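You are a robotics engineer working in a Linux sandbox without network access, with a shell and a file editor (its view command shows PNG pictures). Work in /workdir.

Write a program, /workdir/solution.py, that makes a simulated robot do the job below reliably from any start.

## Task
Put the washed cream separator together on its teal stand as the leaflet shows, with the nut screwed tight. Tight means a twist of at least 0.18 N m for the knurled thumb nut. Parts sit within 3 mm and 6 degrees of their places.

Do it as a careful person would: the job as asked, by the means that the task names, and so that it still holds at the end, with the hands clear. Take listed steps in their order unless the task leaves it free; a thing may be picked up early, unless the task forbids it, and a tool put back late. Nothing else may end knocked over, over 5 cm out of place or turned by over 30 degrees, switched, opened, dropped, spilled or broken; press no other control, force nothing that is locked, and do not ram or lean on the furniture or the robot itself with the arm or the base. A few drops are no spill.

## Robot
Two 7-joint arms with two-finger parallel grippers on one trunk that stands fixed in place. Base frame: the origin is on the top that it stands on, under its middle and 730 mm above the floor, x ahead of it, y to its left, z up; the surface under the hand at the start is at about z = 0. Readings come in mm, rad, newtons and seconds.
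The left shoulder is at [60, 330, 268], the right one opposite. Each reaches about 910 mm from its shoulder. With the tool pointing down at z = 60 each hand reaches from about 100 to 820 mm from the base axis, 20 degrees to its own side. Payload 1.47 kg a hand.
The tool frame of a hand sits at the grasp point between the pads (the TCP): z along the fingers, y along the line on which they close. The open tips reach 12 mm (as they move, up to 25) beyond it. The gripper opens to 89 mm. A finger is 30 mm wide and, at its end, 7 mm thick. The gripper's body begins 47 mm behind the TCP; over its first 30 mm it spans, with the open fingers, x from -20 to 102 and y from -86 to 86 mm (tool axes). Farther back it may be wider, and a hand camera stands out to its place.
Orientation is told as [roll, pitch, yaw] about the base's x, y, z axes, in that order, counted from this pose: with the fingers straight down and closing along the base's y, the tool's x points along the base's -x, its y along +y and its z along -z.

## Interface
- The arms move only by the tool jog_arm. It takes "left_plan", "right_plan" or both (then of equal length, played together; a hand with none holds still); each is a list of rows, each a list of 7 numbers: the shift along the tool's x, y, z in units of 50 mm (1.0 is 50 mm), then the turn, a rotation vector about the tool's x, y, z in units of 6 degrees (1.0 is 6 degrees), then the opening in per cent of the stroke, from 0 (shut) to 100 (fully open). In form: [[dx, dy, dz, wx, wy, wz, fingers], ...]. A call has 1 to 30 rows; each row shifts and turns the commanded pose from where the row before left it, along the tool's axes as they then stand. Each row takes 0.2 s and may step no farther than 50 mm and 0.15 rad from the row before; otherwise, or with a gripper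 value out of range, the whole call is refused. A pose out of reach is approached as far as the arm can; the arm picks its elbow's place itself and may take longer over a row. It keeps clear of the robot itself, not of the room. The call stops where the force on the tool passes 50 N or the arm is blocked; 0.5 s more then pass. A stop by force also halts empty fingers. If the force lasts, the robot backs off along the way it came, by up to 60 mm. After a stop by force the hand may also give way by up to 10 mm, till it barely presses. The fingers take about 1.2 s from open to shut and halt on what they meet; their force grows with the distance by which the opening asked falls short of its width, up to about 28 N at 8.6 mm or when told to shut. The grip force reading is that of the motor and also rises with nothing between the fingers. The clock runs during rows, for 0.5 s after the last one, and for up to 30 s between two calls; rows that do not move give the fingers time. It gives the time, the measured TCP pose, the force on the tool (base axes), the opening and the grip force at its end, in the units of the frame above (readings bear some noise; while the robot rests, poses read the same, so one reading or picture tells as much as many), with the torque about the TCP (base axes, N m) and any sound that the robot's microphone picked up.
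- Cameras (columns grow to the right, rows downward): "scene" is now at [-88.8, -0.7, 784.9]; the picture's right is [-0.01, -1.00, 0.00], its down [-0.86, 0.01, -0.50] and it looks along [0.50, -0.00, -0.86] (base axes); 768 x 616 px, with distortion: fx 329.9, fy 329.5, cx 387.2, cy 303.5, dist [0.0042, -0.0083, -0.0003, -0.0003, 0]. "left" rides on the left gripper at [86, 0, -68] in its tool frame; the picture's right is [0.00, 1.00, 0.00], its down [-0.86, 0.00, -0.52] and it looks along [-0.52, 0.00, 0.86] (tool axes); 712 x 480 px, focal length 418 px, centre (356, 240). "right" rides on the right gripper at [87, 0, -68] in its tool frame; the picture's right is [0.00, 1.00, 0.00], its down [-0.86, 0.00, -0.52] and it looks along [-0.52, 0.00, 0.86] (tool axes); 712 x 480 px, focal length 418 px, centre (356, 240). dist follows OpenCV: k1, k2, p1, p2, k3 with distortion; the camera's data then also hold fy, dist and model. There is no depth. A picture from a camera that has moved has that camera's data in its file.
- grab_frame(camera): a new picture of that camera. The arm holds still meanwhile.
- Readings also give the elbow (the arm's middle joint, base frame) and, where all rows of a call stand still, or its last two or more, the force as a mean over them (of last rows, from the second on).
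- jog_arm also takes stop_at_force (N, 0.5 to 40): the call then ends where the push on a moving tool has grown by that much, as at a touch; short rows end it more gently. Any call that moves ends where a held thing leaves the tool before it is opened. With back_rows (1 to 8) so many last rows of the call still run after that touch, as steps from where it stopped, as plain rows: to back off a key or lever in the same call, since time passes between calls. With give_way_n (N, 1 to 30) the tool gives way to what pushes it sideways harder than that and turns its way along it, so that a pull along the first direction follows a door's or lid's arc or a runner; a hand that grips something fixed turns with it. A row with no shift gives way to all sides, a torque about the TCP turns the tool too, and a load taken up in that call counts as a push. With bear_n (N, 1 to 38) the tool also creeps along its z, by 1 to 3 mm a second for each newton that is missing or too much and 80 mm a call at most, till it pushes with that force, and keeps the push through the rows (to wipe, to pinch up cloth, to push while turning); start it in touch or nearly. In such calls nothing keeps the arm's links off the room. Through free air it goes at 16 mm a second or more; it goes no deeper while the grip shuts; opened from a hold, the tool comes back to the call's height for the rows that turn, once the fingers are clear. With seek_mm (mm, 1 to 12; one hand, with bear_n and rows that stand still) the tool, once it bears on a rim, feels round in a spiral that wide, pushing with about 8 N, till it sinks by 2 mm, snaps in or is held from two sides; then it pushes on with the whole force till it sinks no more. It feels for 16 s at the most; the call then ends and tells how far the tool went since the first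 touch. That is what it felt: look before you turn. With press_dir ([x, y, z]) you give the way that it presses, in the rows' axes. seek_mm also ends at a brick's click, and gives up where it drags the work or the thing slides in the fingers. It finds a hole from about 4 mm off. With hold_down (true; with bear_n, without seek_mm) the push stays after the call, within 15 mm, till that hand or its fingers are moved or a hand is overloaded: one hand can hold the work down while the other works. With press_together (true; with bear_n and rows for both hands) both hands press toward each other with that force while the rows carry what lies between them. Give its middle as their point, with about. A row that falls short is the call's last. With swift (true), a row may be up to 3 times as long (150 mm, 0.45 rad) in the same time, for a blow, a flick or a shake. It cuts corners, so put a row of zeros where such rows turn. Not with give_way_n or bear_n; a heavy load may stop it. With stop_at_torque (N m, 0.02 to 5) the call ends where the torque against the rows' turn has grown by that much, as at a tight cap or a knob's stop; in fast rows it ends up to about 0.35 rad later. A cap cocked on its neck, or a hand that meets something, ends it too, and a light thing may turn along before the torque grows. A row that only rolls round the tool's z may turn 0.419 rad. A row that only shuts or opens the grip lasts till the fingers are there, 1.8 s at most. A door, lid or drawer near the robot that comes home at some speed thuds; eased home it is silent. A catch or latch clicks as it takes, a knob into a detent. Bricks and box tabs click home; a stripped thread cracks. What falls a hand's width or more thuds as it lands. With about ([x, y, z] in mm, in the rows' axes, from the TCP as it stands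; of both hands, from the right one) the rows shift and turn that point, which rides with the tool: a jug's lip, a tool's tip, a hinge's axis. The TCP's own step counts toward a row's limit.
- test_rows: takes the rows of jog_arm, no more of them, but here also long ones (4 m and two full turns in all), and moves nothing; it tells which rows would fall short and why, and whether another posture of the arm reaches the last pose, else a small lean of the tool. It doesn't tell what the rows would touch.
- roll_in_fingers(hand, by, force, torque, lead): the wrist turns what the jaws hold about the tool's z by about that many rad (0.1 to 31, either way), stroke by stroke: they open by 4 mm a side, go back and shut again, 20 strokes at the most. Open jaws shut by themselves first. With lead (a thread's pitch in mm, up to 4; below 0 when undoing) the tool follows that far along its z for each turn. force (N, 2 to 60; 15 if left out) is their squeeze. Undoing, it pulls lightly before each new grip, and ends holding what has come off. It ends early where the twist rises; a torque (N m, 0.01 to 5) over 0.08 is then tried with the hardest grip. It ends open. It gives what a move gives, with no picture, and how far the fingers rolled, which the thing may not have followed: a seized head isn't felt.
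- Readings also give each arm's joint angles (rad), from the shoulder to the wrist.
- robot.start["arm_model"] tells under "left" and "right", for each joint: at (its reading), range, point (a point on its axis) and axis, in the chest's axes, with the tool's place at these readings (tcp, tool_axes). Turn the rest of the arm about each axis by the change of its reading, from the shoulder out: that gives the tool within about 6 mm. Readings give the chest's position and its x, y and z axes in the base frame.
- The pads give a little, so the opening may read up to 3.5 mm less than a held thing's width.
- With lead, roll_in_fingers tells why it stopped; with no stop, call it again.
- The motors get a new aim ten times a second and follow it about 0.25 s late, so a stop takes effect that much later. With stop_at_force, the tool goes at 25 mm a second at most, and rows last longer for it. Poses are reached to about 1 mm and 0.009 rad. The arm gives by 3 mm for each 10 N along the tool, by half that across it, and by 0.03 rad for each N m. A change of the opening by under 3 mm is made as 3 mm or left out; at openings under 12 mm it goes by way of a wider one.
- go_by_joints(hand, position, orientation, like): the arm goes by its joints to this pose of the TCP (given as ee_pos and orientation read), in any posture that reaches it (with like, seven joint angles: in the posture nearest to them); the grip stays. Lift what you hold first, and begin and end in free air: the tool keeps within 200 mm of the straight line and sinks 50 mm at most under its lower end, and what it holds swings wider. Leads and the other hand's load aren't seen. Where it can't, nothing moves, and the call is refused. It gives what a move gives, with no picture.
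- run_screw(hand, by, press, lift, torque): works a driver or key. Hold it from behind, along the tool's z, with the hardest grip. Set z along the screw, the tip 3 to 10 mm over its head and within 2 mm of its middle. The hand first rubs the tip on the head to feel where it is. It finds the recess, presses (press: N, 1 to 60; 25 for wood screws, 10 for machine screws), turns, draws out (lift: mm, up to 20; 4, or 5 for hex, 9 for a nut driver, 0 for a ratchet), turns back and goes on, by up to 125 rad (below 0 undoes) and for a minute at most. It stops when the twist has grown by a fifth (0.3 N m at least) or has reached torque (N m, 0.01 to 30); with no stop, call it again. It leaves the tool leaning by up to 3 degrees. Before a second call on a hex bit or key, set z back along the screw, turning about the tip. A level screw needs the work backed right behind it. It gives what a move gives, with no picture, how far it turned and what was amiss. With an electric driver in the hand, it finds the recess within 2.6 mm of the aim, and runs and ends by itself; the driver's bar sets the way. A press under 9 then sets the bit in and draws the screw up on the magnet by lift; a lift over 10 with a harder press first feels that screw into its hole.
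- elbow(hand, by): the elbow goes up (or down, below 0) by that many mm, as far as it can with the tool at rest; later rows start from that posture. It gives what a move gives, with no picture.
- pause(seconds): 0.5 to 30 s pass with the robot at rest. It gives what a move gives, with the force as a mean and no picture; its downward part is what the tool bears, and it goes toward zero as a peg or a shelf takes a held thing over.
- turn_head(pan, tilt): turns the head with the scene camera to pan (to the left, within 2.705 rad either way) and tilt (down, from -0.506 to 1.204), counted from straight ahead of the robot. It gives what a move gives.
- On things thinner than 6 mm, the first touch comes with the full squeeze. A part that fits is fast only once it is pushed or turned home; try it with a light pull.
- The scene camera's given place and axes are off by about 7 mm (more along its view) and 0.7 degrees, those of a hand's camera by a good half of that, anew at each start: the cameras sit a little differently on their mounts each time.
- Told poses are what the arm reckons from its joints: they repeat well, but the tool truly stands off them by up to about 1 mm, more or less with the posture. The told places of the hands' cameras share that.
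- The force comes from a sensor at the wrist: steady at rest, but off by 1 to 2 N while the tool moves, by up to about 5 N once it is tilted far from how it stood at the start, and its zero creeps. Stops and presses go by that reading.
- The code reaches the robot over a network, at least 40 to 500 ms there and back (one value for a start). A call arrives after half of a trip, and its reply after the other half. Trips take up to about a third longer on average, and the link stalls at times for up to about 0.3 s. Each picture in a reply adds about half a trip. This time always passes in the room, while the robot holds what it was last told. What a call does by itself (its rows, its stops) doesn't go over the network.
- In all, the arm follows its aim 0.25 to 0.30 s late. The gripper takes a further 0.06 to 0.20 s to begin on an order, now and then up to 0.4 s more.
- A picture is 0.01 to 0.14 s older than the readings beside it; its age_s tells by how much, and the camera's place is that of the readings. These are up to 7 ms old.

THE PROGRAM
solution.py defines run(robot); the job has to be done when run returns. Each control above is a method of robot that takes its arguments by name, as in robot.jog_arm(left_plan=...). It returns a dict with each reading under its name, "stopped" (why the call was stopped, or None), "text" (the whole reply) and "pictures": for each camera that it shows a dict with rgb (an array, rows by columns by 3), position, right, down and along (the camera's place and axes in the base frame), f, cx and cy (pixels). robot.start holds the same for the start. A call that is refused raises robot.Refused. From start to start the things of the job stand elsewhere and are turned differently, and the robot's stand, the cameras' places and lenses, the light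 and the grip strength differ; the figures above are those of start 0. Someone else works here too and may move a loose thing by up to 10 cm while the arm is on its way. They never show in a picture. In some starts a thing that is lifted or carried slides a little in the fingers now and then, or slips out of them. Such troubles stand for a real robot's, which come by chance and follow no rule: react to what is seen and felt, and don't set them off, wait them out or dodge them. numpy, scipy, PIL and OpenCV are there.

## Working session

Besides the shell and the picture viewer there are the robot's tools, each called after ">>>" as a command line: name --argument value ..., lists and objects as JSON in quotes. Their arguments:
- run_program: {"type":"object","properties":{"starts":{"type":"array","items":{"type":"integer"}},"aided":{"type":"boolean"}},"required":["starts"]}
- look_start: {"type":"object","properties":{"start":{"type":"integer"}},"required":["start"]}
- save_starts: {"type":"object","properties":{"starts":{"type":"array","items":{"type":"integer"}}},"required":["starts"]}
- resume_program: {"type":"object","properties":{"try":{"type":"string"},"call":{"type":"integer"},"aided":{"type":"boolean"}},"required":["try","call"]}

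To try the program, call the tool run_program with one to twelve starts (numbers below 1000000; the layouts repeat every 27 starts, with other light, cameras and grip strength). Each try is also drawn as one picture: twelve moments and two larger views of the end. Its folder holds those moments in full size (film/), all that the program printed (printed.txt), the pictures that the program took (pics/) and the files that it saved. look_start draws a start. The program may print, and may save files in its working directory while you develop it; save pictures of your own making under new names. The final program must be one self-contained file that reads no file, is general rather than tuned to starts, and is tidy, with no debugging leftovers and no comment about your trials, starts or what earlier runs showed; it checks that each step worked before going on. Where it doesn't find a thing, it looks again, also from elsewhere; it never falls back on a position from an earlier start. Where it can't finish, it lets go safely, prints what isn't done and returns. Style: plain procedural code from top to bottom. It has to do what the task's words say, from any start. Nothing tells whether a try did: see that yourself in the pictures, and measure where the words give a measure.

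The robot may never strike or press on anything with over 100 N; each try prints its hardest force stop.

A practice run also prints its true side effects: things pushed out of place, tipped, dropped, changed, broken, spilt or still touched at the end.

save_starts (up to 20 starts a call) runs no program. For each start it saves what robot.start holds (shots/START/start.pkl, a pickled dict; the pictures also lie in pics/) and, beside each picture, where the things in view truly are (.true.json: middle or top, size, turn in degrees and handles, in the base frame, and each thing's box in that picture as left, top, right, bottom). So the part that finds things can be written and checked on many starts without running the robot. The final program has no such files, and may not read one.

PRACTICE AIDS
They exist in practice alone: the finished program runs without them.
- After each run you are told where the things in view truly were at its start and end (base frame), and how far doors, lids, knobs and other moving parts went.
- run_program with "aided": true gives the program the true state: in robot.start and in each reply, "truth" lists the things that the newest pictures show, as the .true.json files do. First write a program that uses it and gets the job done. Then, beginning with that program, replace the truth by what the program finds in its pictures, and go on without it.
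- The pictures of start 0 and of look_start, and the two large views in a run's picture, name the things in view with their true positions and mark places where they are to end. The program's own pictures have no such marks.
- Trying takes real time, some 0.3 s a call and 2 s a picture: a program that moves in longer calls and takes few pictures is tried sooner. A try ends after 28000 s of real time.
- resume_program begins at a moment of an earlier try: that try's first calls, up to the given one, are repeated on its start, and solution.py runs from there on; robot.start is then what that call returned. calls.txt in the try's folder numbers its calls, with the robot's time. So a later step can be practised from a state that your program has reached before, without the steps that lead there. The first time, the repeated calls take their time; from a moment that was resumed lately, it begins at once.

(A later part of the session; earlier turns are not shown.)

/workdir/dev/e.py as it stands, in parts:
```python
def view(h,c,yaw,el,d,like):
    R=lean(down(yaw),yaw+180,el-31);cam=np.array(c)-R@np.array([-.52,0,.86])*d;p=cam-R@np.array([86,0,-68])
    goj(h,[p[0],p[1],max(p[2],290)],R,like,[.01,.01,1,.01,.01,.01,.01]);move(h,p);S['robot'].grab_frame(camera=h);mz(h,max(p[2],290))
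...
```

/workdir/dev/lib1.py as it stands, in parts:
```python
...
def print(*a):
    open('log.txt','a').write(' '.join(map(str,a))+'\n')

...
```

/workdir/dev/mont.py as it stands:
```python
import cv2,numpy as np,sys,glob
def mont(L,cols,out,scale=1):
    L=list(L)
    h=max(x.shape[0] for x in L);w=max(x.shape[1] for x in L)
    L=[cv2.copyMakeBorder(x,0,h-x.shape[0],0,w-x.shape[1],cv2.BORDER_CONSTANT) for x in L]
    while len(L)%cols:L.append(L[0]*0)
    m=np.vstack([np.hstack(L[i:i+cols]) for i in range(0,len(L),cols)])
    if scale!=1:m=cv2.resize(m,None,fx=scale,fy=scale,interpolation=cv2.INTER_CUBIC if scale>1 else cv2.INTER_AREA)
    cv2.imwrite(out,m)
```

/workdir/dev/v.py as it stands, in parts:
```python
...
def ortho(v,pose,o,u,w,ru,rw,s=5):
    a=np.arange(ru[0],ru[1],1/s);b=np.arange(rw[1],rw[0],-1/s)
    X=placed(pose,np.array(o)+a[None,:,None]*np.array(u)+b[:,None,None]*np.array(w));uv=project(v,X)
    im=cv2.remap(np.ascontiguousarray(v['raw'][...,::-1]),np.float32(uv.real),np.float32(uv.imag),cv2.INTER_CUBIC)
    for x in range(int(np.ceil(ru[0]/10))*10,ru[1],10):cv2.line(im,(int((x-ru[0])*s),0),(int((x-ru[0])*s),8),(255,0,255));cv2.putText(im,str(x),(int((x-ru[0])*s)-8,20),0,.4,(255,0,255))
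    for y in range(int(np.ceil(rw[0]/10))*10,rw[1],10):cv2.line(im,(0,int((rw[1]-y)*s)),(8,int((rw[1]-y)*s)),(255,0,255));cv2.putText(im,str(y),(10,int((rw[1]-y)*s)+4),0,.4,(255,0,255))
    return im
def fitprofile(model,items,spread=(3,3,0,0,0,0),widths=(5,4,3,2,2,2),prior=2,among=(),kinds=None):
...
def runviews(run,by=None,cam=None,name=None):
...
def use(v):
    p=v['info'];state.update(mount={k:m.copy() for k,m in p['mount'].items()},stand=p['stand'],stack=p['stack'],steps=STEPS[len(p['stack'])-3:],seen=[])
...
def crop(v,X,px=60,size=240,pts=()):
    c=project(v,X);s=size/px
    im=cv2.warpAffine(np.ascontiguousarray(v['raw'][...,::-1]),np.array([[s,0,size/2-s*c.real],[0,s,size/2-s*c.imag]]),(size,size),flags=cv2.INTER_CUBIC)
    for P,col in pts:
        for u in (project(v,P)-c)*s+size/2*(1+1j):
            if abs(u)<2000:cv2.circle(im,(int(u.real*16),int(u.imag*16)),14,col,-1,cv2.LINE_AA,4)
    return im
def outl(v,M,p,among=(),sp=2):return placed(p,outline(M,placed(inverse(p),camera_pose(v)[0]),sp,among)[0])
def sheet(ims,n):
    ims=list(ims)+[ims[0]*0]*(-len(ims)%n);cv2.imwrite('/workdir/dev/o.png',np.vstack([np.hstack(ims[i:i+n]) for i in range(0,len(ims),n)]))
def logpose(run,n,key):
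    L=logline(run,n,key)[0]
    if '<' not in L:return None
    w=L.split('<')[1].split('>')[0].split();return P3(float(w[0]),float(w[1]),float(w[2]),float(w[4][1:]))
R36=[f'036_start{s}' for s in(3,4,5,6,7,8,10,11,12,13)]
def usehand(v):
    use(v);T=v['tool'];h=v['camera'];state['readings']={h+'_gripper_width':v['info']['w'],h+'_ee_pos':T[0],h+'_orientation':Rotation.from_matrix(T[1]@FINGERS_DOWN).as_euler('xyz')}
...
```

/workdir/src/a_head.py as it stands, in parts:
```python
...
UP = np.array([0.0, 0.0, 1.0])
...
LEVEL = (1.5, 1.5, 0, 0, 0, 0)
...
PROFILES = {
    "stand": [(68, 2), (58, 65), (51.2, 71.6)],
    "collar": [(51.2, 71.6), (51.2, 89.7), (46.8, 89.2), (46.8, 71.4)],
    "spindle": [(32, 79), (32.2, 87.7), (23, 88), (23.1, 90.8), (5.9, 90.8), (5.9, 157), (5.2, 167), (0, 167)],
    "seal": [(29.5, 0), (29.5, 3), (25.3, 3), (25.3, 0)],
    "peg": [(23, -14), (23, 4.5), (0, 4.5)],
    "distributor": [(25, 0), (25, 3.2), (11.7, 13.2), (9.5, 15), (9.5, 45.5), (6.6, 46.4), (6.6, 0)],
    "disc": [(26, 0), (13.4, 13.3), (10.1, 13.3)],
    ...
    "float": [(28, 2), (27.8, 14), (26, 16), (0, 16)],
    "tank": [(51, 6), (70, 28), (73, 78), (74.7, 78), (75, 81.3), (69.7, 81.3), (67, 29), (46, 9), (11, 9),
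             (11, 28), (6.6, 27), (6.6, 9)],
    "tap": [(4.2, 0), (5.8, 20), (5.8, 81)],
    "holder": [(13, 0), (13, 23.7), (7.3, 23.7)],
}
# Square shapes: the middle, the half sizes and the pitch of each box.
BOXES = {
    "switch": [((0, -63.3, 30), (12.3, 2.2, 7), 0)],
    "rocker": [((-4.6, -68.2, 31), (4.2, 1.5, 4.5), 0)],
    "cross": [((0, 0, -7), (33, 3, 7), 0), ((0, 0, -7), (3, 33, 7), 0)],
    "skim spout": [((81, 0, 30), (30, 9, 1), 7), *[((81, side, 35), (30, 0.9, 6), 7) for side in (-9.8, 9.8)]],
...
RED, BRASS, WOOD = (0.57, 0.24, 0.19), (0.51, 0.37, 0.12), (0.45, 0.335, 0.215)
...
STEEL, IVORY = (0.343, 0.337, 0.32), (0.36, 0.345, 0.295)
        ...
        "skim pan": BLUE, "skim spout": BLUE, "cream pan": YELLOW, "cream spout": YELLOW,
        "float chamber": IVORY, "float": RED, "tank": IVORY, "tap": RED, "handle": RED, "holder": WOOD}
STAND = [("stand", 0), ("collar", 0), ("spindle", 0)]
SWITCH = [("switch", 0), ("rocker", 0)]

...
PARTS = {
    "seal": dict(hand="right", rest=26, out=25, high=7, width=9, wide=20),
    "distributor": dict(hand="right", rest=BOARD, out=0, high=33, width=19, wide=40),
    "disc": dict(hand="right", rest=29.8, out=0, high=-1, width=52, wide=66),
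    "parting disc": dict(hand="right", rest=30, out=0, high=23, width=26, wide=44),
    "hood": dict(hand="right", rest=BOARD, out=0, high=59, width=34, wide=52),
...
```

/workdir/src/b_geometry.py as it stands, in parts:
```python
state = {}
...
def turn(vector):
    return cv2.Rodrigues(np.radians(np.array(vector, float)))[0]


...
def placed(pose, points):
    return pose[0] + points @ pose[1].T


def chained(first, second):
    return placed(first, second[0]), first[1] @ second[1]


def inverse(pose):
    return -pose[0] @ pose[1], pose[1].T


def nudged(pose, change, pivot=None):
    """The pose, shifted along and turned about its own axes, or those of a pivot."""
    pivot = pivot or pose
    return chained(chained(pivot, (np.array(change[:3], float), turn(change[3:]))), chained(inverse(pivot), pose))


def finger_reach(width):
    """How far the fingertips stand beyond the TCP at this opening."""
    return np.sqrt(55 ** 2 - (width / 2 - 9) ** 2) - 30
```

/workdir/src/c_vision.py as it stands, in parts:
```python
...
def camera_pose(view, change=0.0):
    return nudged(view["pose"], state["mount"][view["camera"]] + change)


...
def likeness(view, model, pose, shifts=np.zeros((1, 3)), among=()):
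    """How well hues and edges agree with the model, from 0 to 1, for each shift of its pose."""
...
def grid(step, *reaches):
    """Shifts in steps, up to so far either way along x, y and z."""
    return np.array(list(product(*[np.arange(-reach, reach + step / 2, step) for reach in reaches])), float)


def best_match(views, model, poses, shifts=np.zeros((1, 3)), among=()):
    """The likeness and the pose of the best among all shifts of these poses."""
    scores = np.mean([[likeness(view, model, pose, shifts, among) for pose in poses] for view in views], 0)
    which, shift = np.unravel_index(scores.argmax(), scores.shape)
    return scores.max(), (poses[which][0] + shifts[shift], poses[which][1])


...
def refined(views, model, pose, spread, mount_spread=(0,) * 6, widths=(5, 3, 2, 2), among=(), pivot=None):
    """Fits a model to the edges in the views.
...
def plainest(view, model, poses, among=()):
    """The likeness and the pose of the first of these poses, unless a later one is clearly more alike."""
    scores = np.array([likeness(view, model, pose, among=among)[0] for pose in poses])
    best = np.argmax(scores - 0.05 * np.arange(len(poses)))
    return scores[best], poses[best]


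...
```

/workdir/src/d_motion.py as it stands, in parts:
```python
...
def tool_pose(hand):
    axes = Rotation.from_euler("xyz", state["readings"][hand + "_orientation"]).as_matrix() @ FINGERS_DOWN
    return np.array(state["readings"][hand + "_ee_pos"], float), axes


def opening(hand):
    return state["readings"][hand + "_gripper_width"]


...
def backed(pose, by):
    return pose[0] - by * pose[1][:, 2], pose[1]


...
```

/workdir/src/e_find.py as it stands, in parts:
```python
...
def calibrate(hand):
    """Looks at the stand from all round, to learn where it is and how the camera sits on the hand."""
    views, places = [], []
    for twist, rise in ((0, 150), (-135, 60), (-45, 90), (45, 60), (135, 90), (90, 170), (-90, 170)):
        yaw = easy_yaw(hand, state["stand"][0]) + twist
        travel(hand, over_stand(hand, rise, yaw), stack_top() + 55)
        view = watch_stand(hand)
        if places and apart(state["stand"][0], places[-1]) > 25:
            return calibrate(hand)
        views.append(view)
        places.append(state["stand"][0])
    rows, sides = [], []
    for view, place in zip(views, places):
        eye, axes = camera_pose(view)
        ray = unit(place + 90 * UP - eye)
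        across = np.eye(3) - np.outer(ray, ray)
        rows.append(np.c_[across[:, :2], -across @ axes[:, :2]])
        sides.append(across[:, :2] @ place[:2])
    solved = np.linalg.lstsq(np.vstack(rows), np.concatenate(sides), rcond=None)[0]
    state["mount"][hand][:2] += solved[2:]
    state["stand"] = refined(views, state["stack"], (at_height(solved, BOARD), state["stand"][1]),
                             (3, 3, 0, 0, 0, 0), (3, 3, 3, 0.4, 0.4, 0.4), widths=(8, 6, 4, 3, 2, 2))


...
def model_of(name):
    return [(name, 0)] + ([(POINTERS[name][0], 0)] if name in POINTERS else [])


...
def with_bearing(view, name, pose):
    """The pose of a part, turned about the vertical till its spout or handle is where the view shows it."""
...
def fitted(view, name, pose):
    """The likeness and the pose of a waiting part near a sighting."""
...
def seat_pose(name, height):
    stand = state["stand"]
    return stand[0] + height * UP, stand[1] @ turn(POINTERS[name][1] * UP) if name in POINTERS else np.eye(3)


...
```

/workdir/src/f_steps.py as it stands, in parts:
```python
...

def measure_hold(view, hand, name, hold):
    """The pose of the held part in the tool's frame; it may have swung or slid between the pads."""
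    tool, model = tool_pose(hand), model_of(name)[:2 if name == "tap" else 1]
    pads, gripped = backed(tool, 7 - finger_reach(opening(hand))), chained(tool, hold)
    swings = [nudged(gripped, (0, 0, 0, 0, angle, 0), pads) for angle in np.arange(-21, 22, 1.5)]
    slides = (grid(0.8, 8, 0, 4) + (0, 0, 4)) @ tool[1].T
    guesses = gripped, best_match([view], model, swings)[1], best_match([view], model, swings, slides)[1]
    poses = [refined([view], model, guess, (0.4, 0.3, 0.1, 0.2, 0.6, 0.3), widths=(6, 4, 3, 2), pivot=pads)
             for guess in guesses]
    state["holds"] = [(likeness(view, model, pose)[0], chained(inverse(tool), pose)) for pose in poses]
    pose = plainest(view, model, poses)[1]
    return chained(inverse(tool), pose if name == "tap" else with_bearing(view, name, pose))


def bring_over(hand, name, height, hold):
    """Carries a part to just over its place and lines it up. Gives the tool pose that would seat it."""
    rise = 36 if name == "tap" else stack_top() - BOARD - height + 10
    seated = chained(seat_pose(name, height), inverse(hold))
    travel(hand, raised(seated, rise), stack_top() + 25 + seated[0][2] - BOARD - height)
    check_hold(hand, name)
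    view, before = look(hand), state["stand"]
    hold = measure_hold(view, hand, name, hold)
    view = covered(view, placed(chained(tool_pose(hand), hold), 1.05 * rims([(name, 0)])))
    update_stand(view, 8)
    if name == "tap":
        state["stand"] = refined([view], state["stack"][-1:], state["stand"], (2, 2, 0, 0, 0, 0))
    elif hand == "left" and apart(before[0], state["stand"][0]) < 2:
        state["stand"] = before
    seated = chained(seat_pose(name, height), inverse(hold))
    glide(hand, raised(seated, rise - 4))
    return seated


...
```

View /workdir/dev/o.png

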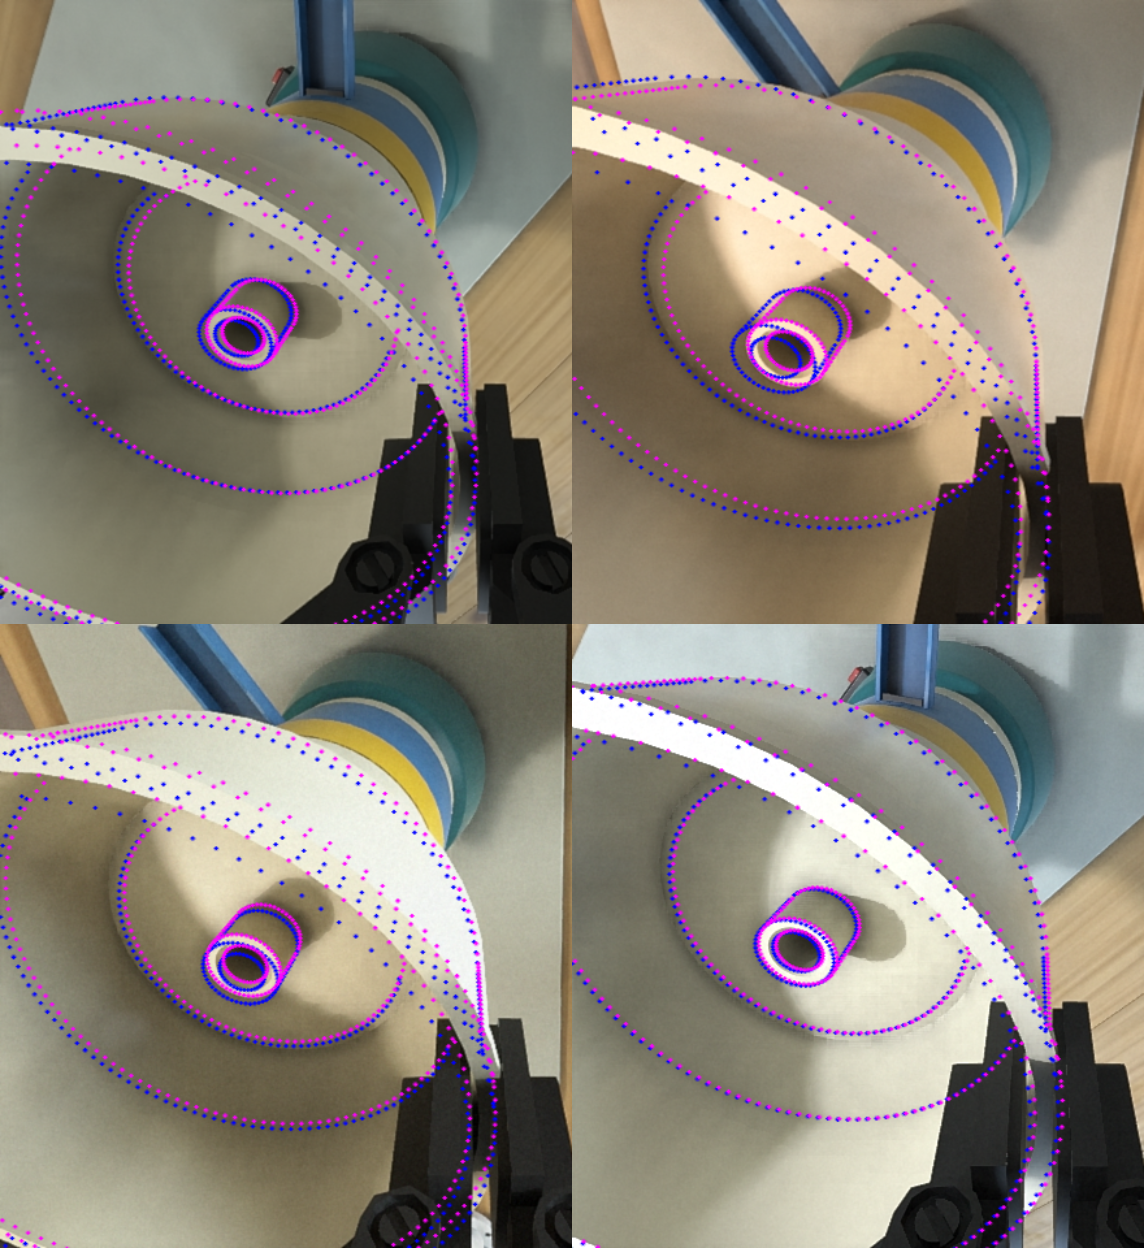

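```bash
cd /workdir; cat > dev/t1.py <<'E'
exec(open('/workdir/dev/v.py').read())
ims=[]
for run in R36:
    v=runviews(run,by=['close_look'],name=['tap'])[0];use(v);T=v['tool'];w=v['info']['w'];t=finger_reach(w)
    for s in(-1,1):
        c=np.array([15,s*w/2,t]);P=np.vstack([c+np.outer(np.arange(0,8,1.),d) for d in([-1,0,0],[0,s,0],[0,0,-1])])
        ims.append(crop(v,placed(T,c),70,140,[(placed(T,P),(255,0,255))]))
    print(round(v['focal'],1),state['mount']['left'][:3],end=' | ')
sheet(ims,10)
E
rm dev/o.png; python dev/t1.py
```

```text
417.5 [-0.2  2.  -3.2] | 417.5 [-1.   0.8 -2.4] | 417.5 [ 0.1 -0.5 -7.1] | 417.5 [-0.3  1.5  4.8] | 417.5 [-0.1 -3.2 -8.5] | 417.5 [ 2.2 -3.5  4. ] | 417.5 [-0.8  0.4  5.7] | 417.5 [ 1.1 -5.8 12.6] | 417.5 [-2.3 -4.5 -1.7] | 417.5 [-4.9  3.1  8. ] | 
```

View /workdir/dev/o.png

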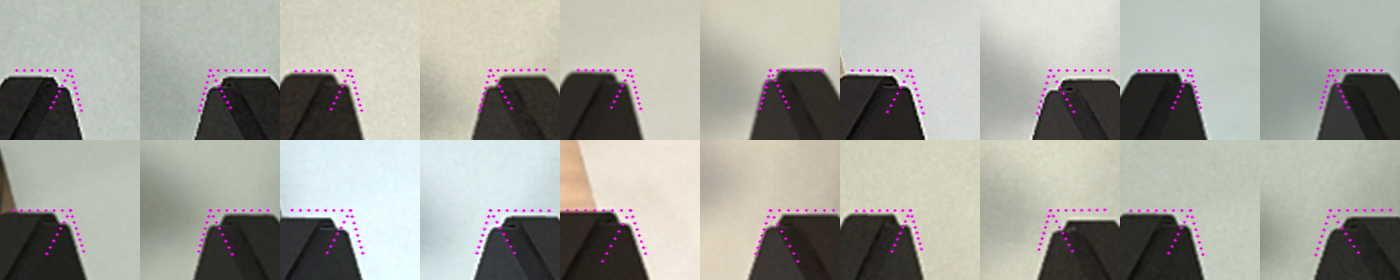

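```bash
cd /workdir; cat > dev/t1.py <<'E'
exec(open('/workdir/dev/v.py').read())
name='tank';M=model_of(name);h=200
PROFILES['tank']=[(51, 6), (70, 28), (74.8, 81.3), (69.7, 81.3), (66, 29), (46, 9), (11, 9),(11, 28), (6.6, 27), (6.6, 9)]
I=[]
for run in R36:
    for v in runviews(run,by=['inspect','bring_over','close_look'],name=['tank','tap']):
        use(v);by=v['info']['by'];nm=v['info']['name']
        if (by,nm) in(('bring_over','tank'),('close_look','tap')):continue
        p=logpose(run,v['info']['n'],'close_look') if by=='close_look' else best_match([v],M,[seat_pose(name,h)],grid(1,6,6,0))[1]
        v['pose']=camera_pose(v);I.append([[v],p])
state['mount']['left']=np.zeros(6)
fitprofile(M,I,spread=(1,1,0,0,0,0))
print(np.mean([likeness(i[0][0],M,i[1])[0] for i in I]))
ims=[]
for run in R36:
    v=runviews(run,by=['bring_over'],name=[name])[0];usehand(v);T=v['tool']
    L=[l for l in open(f'runs/{run}/log.txt') if ' pick ' in l and int(l.split()[1])<v['info']['n']][-1];w=L.split('<')[1].split()
    h0=(np.array([float(x) for x in w[:3]]),T[1].T@seat_pose(name,h)[1]);g=chained(T,h0);pads=backed(T,7-finger_reach(7))
    o=''
    for sp in((.5,.3,.3,1,1,0),(1,.3,1,2,2,0)):
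        p=refined([v],M,g,sp,widths=(16,12,8,5,3,2),pivot=pads);q=chained(inverse(T),p)
        o+=f"| {likeness(v,M,p)[0]:.2f} {q[0]-h0[0]} {Rotation.from_matrix(q[1]@h0[1].T).as_rotvec(degrees=True)[:2]}"
    print(run[9:],o,v['info']['w'])
E
python dev/t1.py
```

```text
tank (51.0,6.0|0.7) (69.7,27.5|0.6) (74.8,81.2|0.6) (69.7,81.2|0.7) (67.3,31.6|0.4) (46.5,8.9|0.5) (10.9,8.9|0.6) (11.0,28.2|0.7) (6.6,26.7|0.7) (7.0,8.5|0.7)
0.5784009926809153
3 | 0.56 [-0.2  1.4  0.5] [-0.3 -0.3]| 0.60 [-0.3  1.1  0.8] [ 0.1 -0.2] 6.1
4 | 0.56 [1.  1.5 0.5] [-0.2 -0.2]| 0.56 [0.9 1.4 0.5] [-0.1 -0.2] 4.0
5 | 0.58 [-0.4  1.   0.8] [-0.3  0.1]| 0.60 [-0.5  0.7  1.1] [-0.1  0.2] 6.8
6 | 0.60 [0.6 1.1 0.1] [ 0.1 -0.4]| 0.60 [0.6 1.1 0.1] [ 0.1 -0.4] 4.8
7 | 0.51 [-0.3  2.   1.1] [-0.9 -0.5]| 0.53 [-0.4  1.8  1.3] [-0.6 -0.5] 6.8
8 | 0.58 [0.3 1.2 0.6] [-0.3 -0.3]| 0.57 [0.2 1.  0.8] [-0.1 -0.3] 5.7
10 | 0.60 [0.5 1.1 0.1] [-0.1 -0.2]| 0.59 [ 0.6  1.2 -0.1] [-0.2 -0.2] 6.1
11 | 0.20 [0.4 1.2 0.9] [-0.8  1.1]| 0.20 [0.1 1.3 0.8] [-0.8  1. ] 5.5
12 | 0.52 [2.2 1.3 0.5] [-0.1 -0.6]| 0.26 [ 3.1 -0.3 -1.6] [0.3 1.7] 4.8
13 | 0.60 [-0.1  0.4 -0.4] [ 0.1 -0.2]| 0.59 [ 0.1  0.6 -0.7] [ 0.1 -0.2] 6.8
```

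```bash
cd /workdir; python - <<'E'
p='src/a_head.py';s=open(p).read()
old=s[s.index('    "tank": [(51'):s.index('    "tap": [(4.2')]
s=s.replace(old,'''    "tank": [(51, 6), (69.7, 27.5), (74.8, 81.2), (69.7, 81.2), (66.5, 30), (46.5, 9), (11, 9), (11, 28.1),
             (6.6, 26.8), (6.8, 8.8)],
''')
open(p,'w').write(s)
p='src/f_steps.py';s=open(p).read()
old=s[s.index('def measure_hold'):s.index('def bring_over')]
new='''def measure_hold(view, hand, name, hold):
    """The pose of the held part in the tool's frame; it may have swung or slid between the pads."""
    tool, body = tool_pose(hand), [(name, 0)]
    pads, gripped = backed(tool, 7 - finger_reach(opening(hand))), chained(tool, hold)
    swings = [nudged(gripped, (0, 0, 0, 0, angle, 0), pads) for angle in np.arange(-21, 22, 1.5)]
    if name == "tap":
        swings = [nudged(gripped, (0, 0, 0, 0, angle, 0), pads) for angle in np.arange(-12, 12, 0.3)]
        pose = best_match([view], [("tip", 0)], swings, grid(0.5, 0, 1, 0) @ tool[1].T, among=body)[1]
        return chained(inverse(tool), refined([view], body, pose, (0, 0.3, 0, 0.5, 2, 0), pivot=pads))
    slid = best_match([view], body, swings, (grid(0.8, 8, 0, 4) + (0, 0, 4)) @ tool[1].T)[1]
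    spread, widths = ((1, 1, 0.5, 1, 1, 0), (16, 12, 8)) if name == "tank" else ((0.5, 0.3, 0.2, 0.3, 0.6, 0), ())
    poses = [refined([view], body, guess, spread, widths=(*widths, 6, 4, 3, 2), pivot=pads)
             for guess in (gripped, slid)]
    state["holds"] = [(likeness(view, body, pose)[0], chained(inverse(tool), pose)) for pose in poses]
    return chained(inverse(tool), with_bearing(view, name, plainest(view, body, poses)[1]))


'''
s=s.replace(old,new)
open(p,'w').write(s)
E
sed -i 's/scores - 0.05 \* np/scores - 0.08 * np/' src/c_vision.py
sed -i 's/^    "holder": \[(13, 0)/    "tip": [(4.2, 0), (4.5, 4)],\n&/; s/"tap": RED, /"tap": RED, "tip": RED, /' src/a_head.py
cat > dev/t1.py <<'E'
exec(open('/workdir/dev/v.py').read())
ims=[]
for run in R36:
  for v in runviews(run,by=['bring_over']):
    usehand(v);T=v['tool'];name,h=state['steps'][0];M=model_of(name)
    if name=='disc' and h not in(95.5,107.5,116.5):continue
    L=[l for l in open(f'runs/{run}/log.txt') if ' pick ' in l and int(l.split()[1])<v['info']['n']][-1];w=L.split('<')[1].split()
    h0=(np.array([float(x) for x in w[:3]]),T[1].T@seat_pose(name,h)[1])
    r=measure_hold(v,v['camera'],name,h0);p=chained(T,r);d=r[0]-h0[0];sc=likeness(v,M[:1],p)[0]
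    if name in('tap','tank') or np.linalg.norm(d)>1.1 or sc<.45:print(name[:7],run[9:],f'{sc:.2f}',d,Rotation.from_matrix(r[1]@h0[1].T).as_rotvec(degrees=True),'' if name=='tap' else ['%.2f'%s for s,_ in state['holds']])
    if name=='tap':ims.append(crop(v,p[0],60,140,[(outl(v,M,p,sp=3),(255,0,0))]))
sheet(ims,10)
E
rm dev/o.png; python dev/t1.py | sort;  W=200 python dev/sum.py 036_start11,036_start12,036_start8 'tank|cham|pan' | cut -c1-100
```

```text
cream p 6 0.63 [-0.2 -0.1  7. ] [ 0.1 -1.9  3.5] ['0.27', '0.65']
float c 13 0.83 [1.1 0.3 0.4] [-0.3  0.2  0. ] ['0.83', '0.79']
float c 8 0.80 [-0.5  0.1  3.2] [ 0. -0. -0.] ['0.43', '0.80']
parting 11 0.80 [-4.4  0.5  2.3] [-0.  -1.3  0. ] ['0.46', '0.80']
skim pa 12 0.63 [1.6 0.2 0.8] [ 0.  -0.2  3. ] ['0.52', '0.62']
skim pa 4 0.57 [ 1.4 -0.1  0.3] [-0.2  0.   2. ] ['0.55', '0.56']
skim pa 6 0.54 [-1.2 -0.2  0.5] [-0.4 -0.1 -5. ] ['0.53', '0.55']
skim pa 7 0.70 [1.6 0.5 0.6] [-0.3  0.   2. ] ['0.68', '0.69']
tank 10 0.58 [ 0.7  1.2 -0.2] [-0.  -0.1  0. ] ['0.58', '0.59']
tank 11 0.43 [-1.8  1.2  5.1] [ 0.1 -0.6 -0. ] ['0.23', '0.43']
tank 12 0.56 [ 2.9  1.6 -0.3] [ 0.4 -0.  -0. ] ['0.56', '0.48']
tank 13 0.58 [ 0.1  0.5 -0.7] [ 0.2 -0.2  0. ] ['0.58', '0.58']
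tank 3 0.61 [-0.1  1.2  0.4] [ 0.2 -0.1  0. ] ['0.61', '0.60']
tank 4 0.57 [1.1 1.4 0.2] [ 0.1 -0.1 -0. ] ['0.57', '0.56']
tank 5 0.57 [-0.4  0.9  0.8] [-0.1  0.2 -0. ] ['0.57', '0.58']
tank 6 0.60 [ 0.7  1.2 -0.1] [ 0.2 -0.3 -0. ] ['0.60', '0.61']
tank 7 0.60 [-0.   1.7  1. ] [ 0.1 -0.1  0. ] ['0.60', '0.59']
tank 8 0.57 [0.3 1.1 0.5] [-0.1 -0.2  0. ] ['0.57', '0.56']
tap 10 0.64 [ 0.4 -0.1 -0.1] [0.  0.3 0. ] 
tap 11 0.66 [ 0.2 -0.1 -0. ] [0.1 0.1 0. ] 
tap 12 0.73 [ 4.2  0.2 -0.6] [-0.2  2.7 -0. ] 
tap 13 0.59 [ 1.6 -0.3 -0.2] [0.5 1.  0. ] 
tap 3 0.66 [ 2.5 -0.6 -0.4] [-0.3  1.6 -0. ] 
tap 4 0.70 [ 0.1 -0.4 -0. ] [-0.   0.1 -0. ] 
tap 5 0.68 [-1.6 -0.   0.2] [-0. -1.  0.] 
tap 6 0.63 [ 2.8  0.5 -0.4] [-0.   1.8 -0. ] 
tap 7 0.72 [ 0.5 -0.  -0.1] [ 0.   0.3 -0. ] 
tap 8 0.60 [ 1.1  0.2 -0.1] [-0.   0.7 -0. ] 
>> 036_start11
  322 skim pan 84: v6 v0.64 t95.8 !338[TROUBLE the skim pan is not in the fingers] v6 v0.65 h<-0.0 -
  371 cream pan 136: v0.68 h<-1.6 -48.1 50.2 t0.5 0.54 I<0.1 -0.4 -0.0 t0.1 y0.7> 0.42 T[442,-54,166
  390 float chamber 166: v0.81 h<0.1 48.0 50.3 t0.3 0.66 !nostand t228.7 I<0.3 0.1 -0.2 t0.0 y0.0> 0
  428 tank 200: v0.55 h<-2.6 -67.0 98.6 t3.0 0.31 I<0.2 -2.2 -0.4 t0.2 y0.0> 0.55 T[457,-82,253] z[2
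>> 036_start12
  315 skim pan 84: v6 v0.70 h<1.4 -47.6 74.7 t0.1 0.54 t170.0 I<-0.8 -0.2 -0.3 t0.3 y-0.1> 0.54 T[48
  344 cream pan 136: v0.78 h<0.8 -47.7 48.0 t0.2 0.72 t195.9 I<-1.4 0.2 0.3 t0.5 y0.5> 0.73 T[440,-6
  363 float chamber 166: v0.85 h<-0.1 48.2 50.3 t0.1 0.82 t228.1 I<0.3 0.1 0.1 t0.2 y0.0> 0.84 T[452
  401 tank 200: v0.65 h<-0.2 -66.9 93.7 t4.1 0.37 t302.1 I<-1.0 -0.6 -0.0 t0.1 y0.0> 0.58 T[452,-91,
>> 036_start8
  313 skim pan 84: v6 v0.68 h<0.6 -47.6 74.0 t0.2 0.60 t170.1 I<0.1 -0.2 -0.2 t0.2 y-0.7> 0.64 T[449
  342 cream pan 136: v0.72 !349[jog_ <312.0 107.0 91.6 t0.2 y138.0> stopped in row 6 (left hand): th
  381 float chamber 166: v0.89 h<0.1 -47.6 53.9 t0.1 0.78 I<0.1 -0.1 -0.1 t0.1 y0.0> 0.77 T[420,-62,
  419 tank 200: v0.69 h<1.2 -65.9 90.7 t3.4 0.51 !nostand t299.3 I<0.0 -1.0 -0.2 t0.2 y-0.0> 0.60 T[
```

View /workdir/dev/o.png

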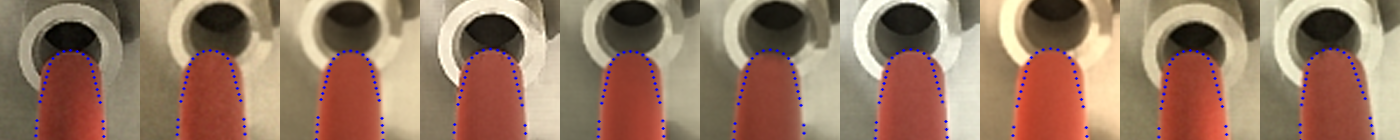

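```bash
cd /workdir; cat > dev/t1.py <<'E'
exec(open('/workdir/dev/v.py').read())
V=[]
for run in R36:
    for nm in('tap','nut'):
        v=runviews(run,by=['close_look'],name=[nm])[0];use(v);v['pose']=camera_pose(v);v['free']=v['free']*0+2000;V.append(v)
state['mount']={k:np.zeros(6) for k in('left','right')}
pickle.dump([{k:v[k] for k in v if k!='info'} for v in V],open('dev/fv.pkl','wb'))
print({v['info']['w'] for v in V})
ims=[]
for v in(V[12],V[13]):
    v['raw']=np.uint8(255*(v['raw']/255.)**.5)
    ims.append(ortho(v,v['tool'],(15,0,0),(0,1,0),(0,0,1),(35,75),(-25,18),s=14))
sheet(ims,2)
E
rm dev/o.png; python dev/t1.py
```

```text
{88.6, 88.9, 88.8, 88.3, 88.7, 88.4}
```

View /workdir/dev/o.png

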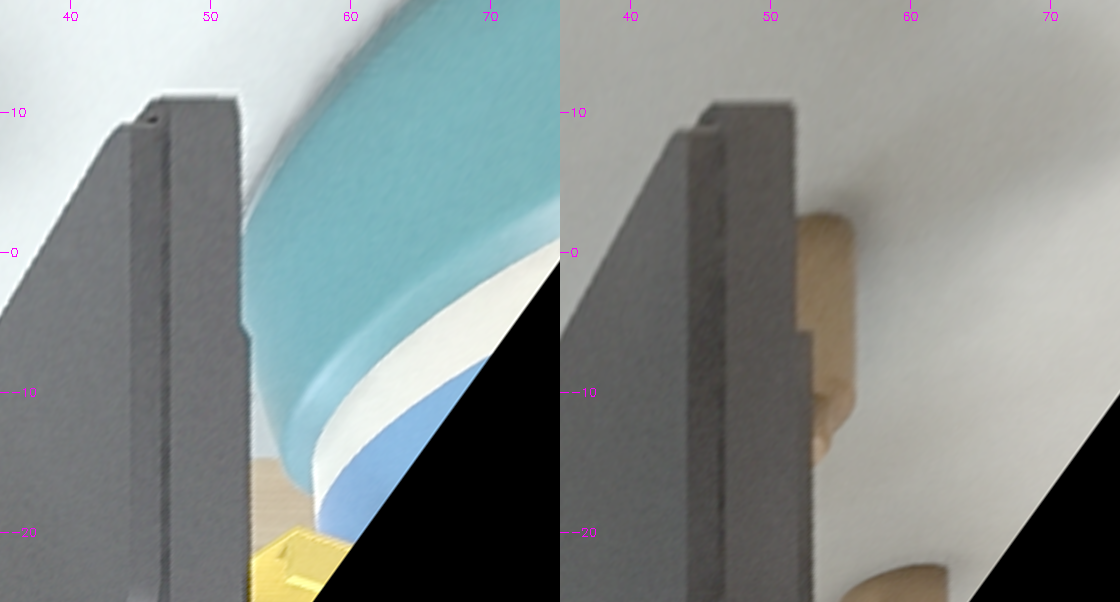

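```bash
cd /workdir; cp -r src dev/src_bak1; python - <<'E'
p='src/a_head.py';s=open(p).read()
s=s.replace('''BOXES = {
''','''BOXES = {
    "pads": [((0, side, 1.5), (15, 1.15, 7.6), 0) for side in (-45.45, 45.45)],
    "fingers": [((0, side, 2.5), (15, 2.7, 8.5), 0) for side in (-49.3, 49.3)],
''').replace('"holder": WOOD}','"holder": WOOD,\n        "pads": STEEL, "fingers": STEEL}').replace('SWITCH = [','FINGERTIPS = [("pads", 0), ("fingers", 0)]\nSWITCH = [')
open(p,'w').write(s)
E
cat > dev/t1.py <<'E'
exec(open('/workdir/dev/v.py').read())
import time
oldcp=camera_pose
def newcp(view, change=0.0):
    m=state["mount"][view["camera"]] + change;R=turn(m[3:]);c=np.array([0,20,105.])
    return chained(view["pose"],(m[:3]+c-R@c,R))
for run in R36:
  o=run[9:];S=[]
  for h in('right','left'):
    camera_pose=oldcp
    A=runviews(run,cam=h);V=[v for v in A if v['info']['by']=='watch_stand'][-7:];nx=A[A.index(V[-1])+1] if 0 else [v for v in A if v['info']['n']>V[-1]['info']['n']][0]
    use(nx);old=camera_pose(V[0]);camera_pose=newcp;R=[]
    for v in V[:3]:
        state['mount'][h]=np.zeros(6);u={**v,'free':v['free']*0+2000};T=v['tool'];ax=v['pose'][1]
        sc,p=best_match([u],FINGERTIPS,[T],grid(.7,10,10,10)*(1,1,2)@ax.T)
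        state['mount'][h][:3]=(T[0]-p[0])@ax
        refined([u],FINGERTIPS,T,(0,)*6,(1,1,2,0,0,.5));R.append(np.r_[state['mount'][h][:3],sc])
    st=refined(V,state['stack'],(state['stand'][0]+[1,1,0],np.eye(3)),(3,3,0,0,0,0),(.02,.02,.05,.5,.5,.5),widths=(8,6,4,3,2,2))
    d=chained(inverse(old),camera_pose(V[0]));S.append(st[0])
    res=np.array([refined([v],state['stack'],st,LEVEL)[0]-st[0] for v in V])
    o+=f" | {np.ptp(R,0)[:3]} {np.min(R,0)[3]:.2f} d{d[0]} r{Rotation.from_matrix(d[1]).as_rotvec(degrees=True)} res {np.abs(res).max():.1f}"
    m=state['mount'][h].copy()
    for name in(['distributor','hood'] if h=='right' else['tank','tap']):
        c=[v for v in A if v['info']['by']=='close_look' and v['info']['name']==name][-1];b=[v for v in A if v['info']['by']=='bring_over' and v['info']['name']==name][-1];E=[]
        L=[l for l in open(f'runs/{run}/log.txt') if ' pick ' in l and int(l.split()[1])<b['info']['n']][-1];w=L.split('<')[1].split();p0=logpose(run,c['info']['n'],'close_look');G=logpose(run,int(L.split()[1]),'jog_')
        for new in(0,1):
            camera_pose=newcp if new else oldcp;use(c)
            if new:state['mount'][h]=m
            p=fitted(c,name,p0)[1];dx=(placed(p,PARTS[name]['high']*UP)-placed(p0 if name!='tap' else p1 if new else p,PARTS[name]['high']*UP))@c['tool'][1];p1=p;usehand(b)
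            if new:state['mount'][h]=m
            h0=(np.array([float(x) for x in w[:3]])+[dx[0],0,0],b['tool'][1].T@seat_pose(name,0)[1]);E.append((measure_hold(b,h,name,h0)[0]-h0[0])[0])
        o+=f' {name[:3]} {E[0]:.1f}>{E[1]:.1f}'
  print(o,(S[0]-S[1])[:2])
E
time python dev/t1.py
```

```text
3 | [0.6 0.5 0.8] 0.34 d[ -2.2 -10.7  18.7] r[-0.3  0.5 -0.8] res 0.8 dis -0.2>5.5 hoo -0.5>-2.0 | [5.1 5.5 2.4] 0.35 d[ 3.1 -7.8 22.6] r[ 0.1 -0.   0.2] res 0.6 tan -0.1>-0.6 tap 2.5>5.3 [-0.2 -0.2]
4 | [ 2.8  6.7 21.3] 0.29 d[-0.4  1.8 -1.1] r[ 0.3  0.1 -0.2] res 0.6 dis -0.4>-0.4 hoo -0.2>-0.2 | [2.5 2.7 5.1] 0.32 d[ 3.3 -6.8 22.5] r[ 0.1 -0.5 -0.1] res 1.3 tan 1.0>-2.9 tap 0.1>1.1 [-1.2 -0.8]
5 | [0.5 0.4 1.1] 0.25 d[ 0.2  1.2 -1.4] r[ 0.1 -0.1  0.1] res 0.3 dis 0.0>0.1 hoo -0.0>0.2 | [0.9 1.6 2.4] 0.33 d[  2.4 -10.3  18.2] r[ 0.  -0.6  0.5] res 0.6 tan -0.6>0.4 tap -1.6>-0.3 [-0.1  0. ]
6 | [ 3.1 14.3 16.1] 0.25 d[ 0.2  2.2 -1.3] r[ 0.3 -0.2  0.4] res 0.5 dis 0.5>0.4 hoo -0.1>-0.1 | [0.6 1.  0.2] 0.27 d[-0.4  1.6 -1.3] r[ 0.2  0.1 -0. ] res 0.3 tan 0.6>0.6 tap 2.8>2.6 [0.4 0.7]
7 | [0.5 0.6 0. ] 0.24 d[-0.3  1.7 -1.3] r[ 0.2  0.1 -0.1] res 0.4 dis -0.3>-0.1 hoo -0.1>0.1 | [ 3.7  8.1 27.9] 0.32 d[ 0.6 -3.9 27.2] r[ 0.3 -0.3  0.3] res 0.7 tan -0.1>-10.5 tap 0.5>2.0 [-1.4  0.1]
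8 | [0.1 0.1 0.1] 0.27 d[ 0.3  2.2 -0.7] r[ 0.4 -0.1  0.1] res 0.8 dis -0.4>-0.5 hoo 0.1>0.1 | [0.2 0.6 0.1] 0.28 d[-0.4  1.5 -1.1] r[ 0.2  0.1 -0.1] res 0.5 tan 0.2>0.1 tap 1.1>0.2 [ 0.2 -0.1]
10 | [ 2.9  7.9 21.8] 0.30 d[-3.6 -5.6 20.5] r[ 0.6  0.5 -0.1] res 1.5 dis 0.3>4.5 hoo 0.1>-11.4 | [0.  0.2 0.1] 0.27 d[-0.1  1.7 -0.8] r[ 0.3 -0.   0.2] res 0.7 tan 0.6>0.4 tap 0.4>-1.5 [1.4 0.7]
11 | [0.6 0.4 0.9] 0.27 d[ 0.1  1.  -1.1] r[ 0.1 -0.   0. ] res 0.2 dis -0.3>-0.3 hoo -0.2>-0.1 | [1.6 5.9 9.8] 0.17 d[-3.6  0.2 -2.4] r[-0.1  1.  -1. ] res 0.5 tan -1.9>-0.4 tap 0.2>-0.0 [-0.1 -0.2]
12 | [0.6 0.8 0.5] 0.24 d[ 0.6 -0.2 -0.4] r[-0.  -0.2  0.2] res 0.3 dis -0.1>0.0 hoo -0.4>-0.3 | [ 3.2  6.4 21.6] 0.32 d[ 3.4 -4.6 20.4] r[ 0.4 -0.1  0.2] res 0.8 tan 2.8>-7.3 tap 4.2>4.4 [-1.4 -0.7]
13 | [ 0.6 11.7 19.6] 0.29 d[-1.   2.  -0.9] r[ 0.3  0.3 -0.3] res 0.7 dis -0.1>-0.1 hoo -0.4>-0.4 | [0.3 0.9 0.8] 0.25 d[ 0.   1.3 -1.1] r[ 0.1  0.1 -0.2] res 0.7 tan 0.0>-0.1 tap 1.6>-0.6 [-0.6 -0.3]
real	2m25.941s
user	2m17.270s
sys	0m8.587s
```

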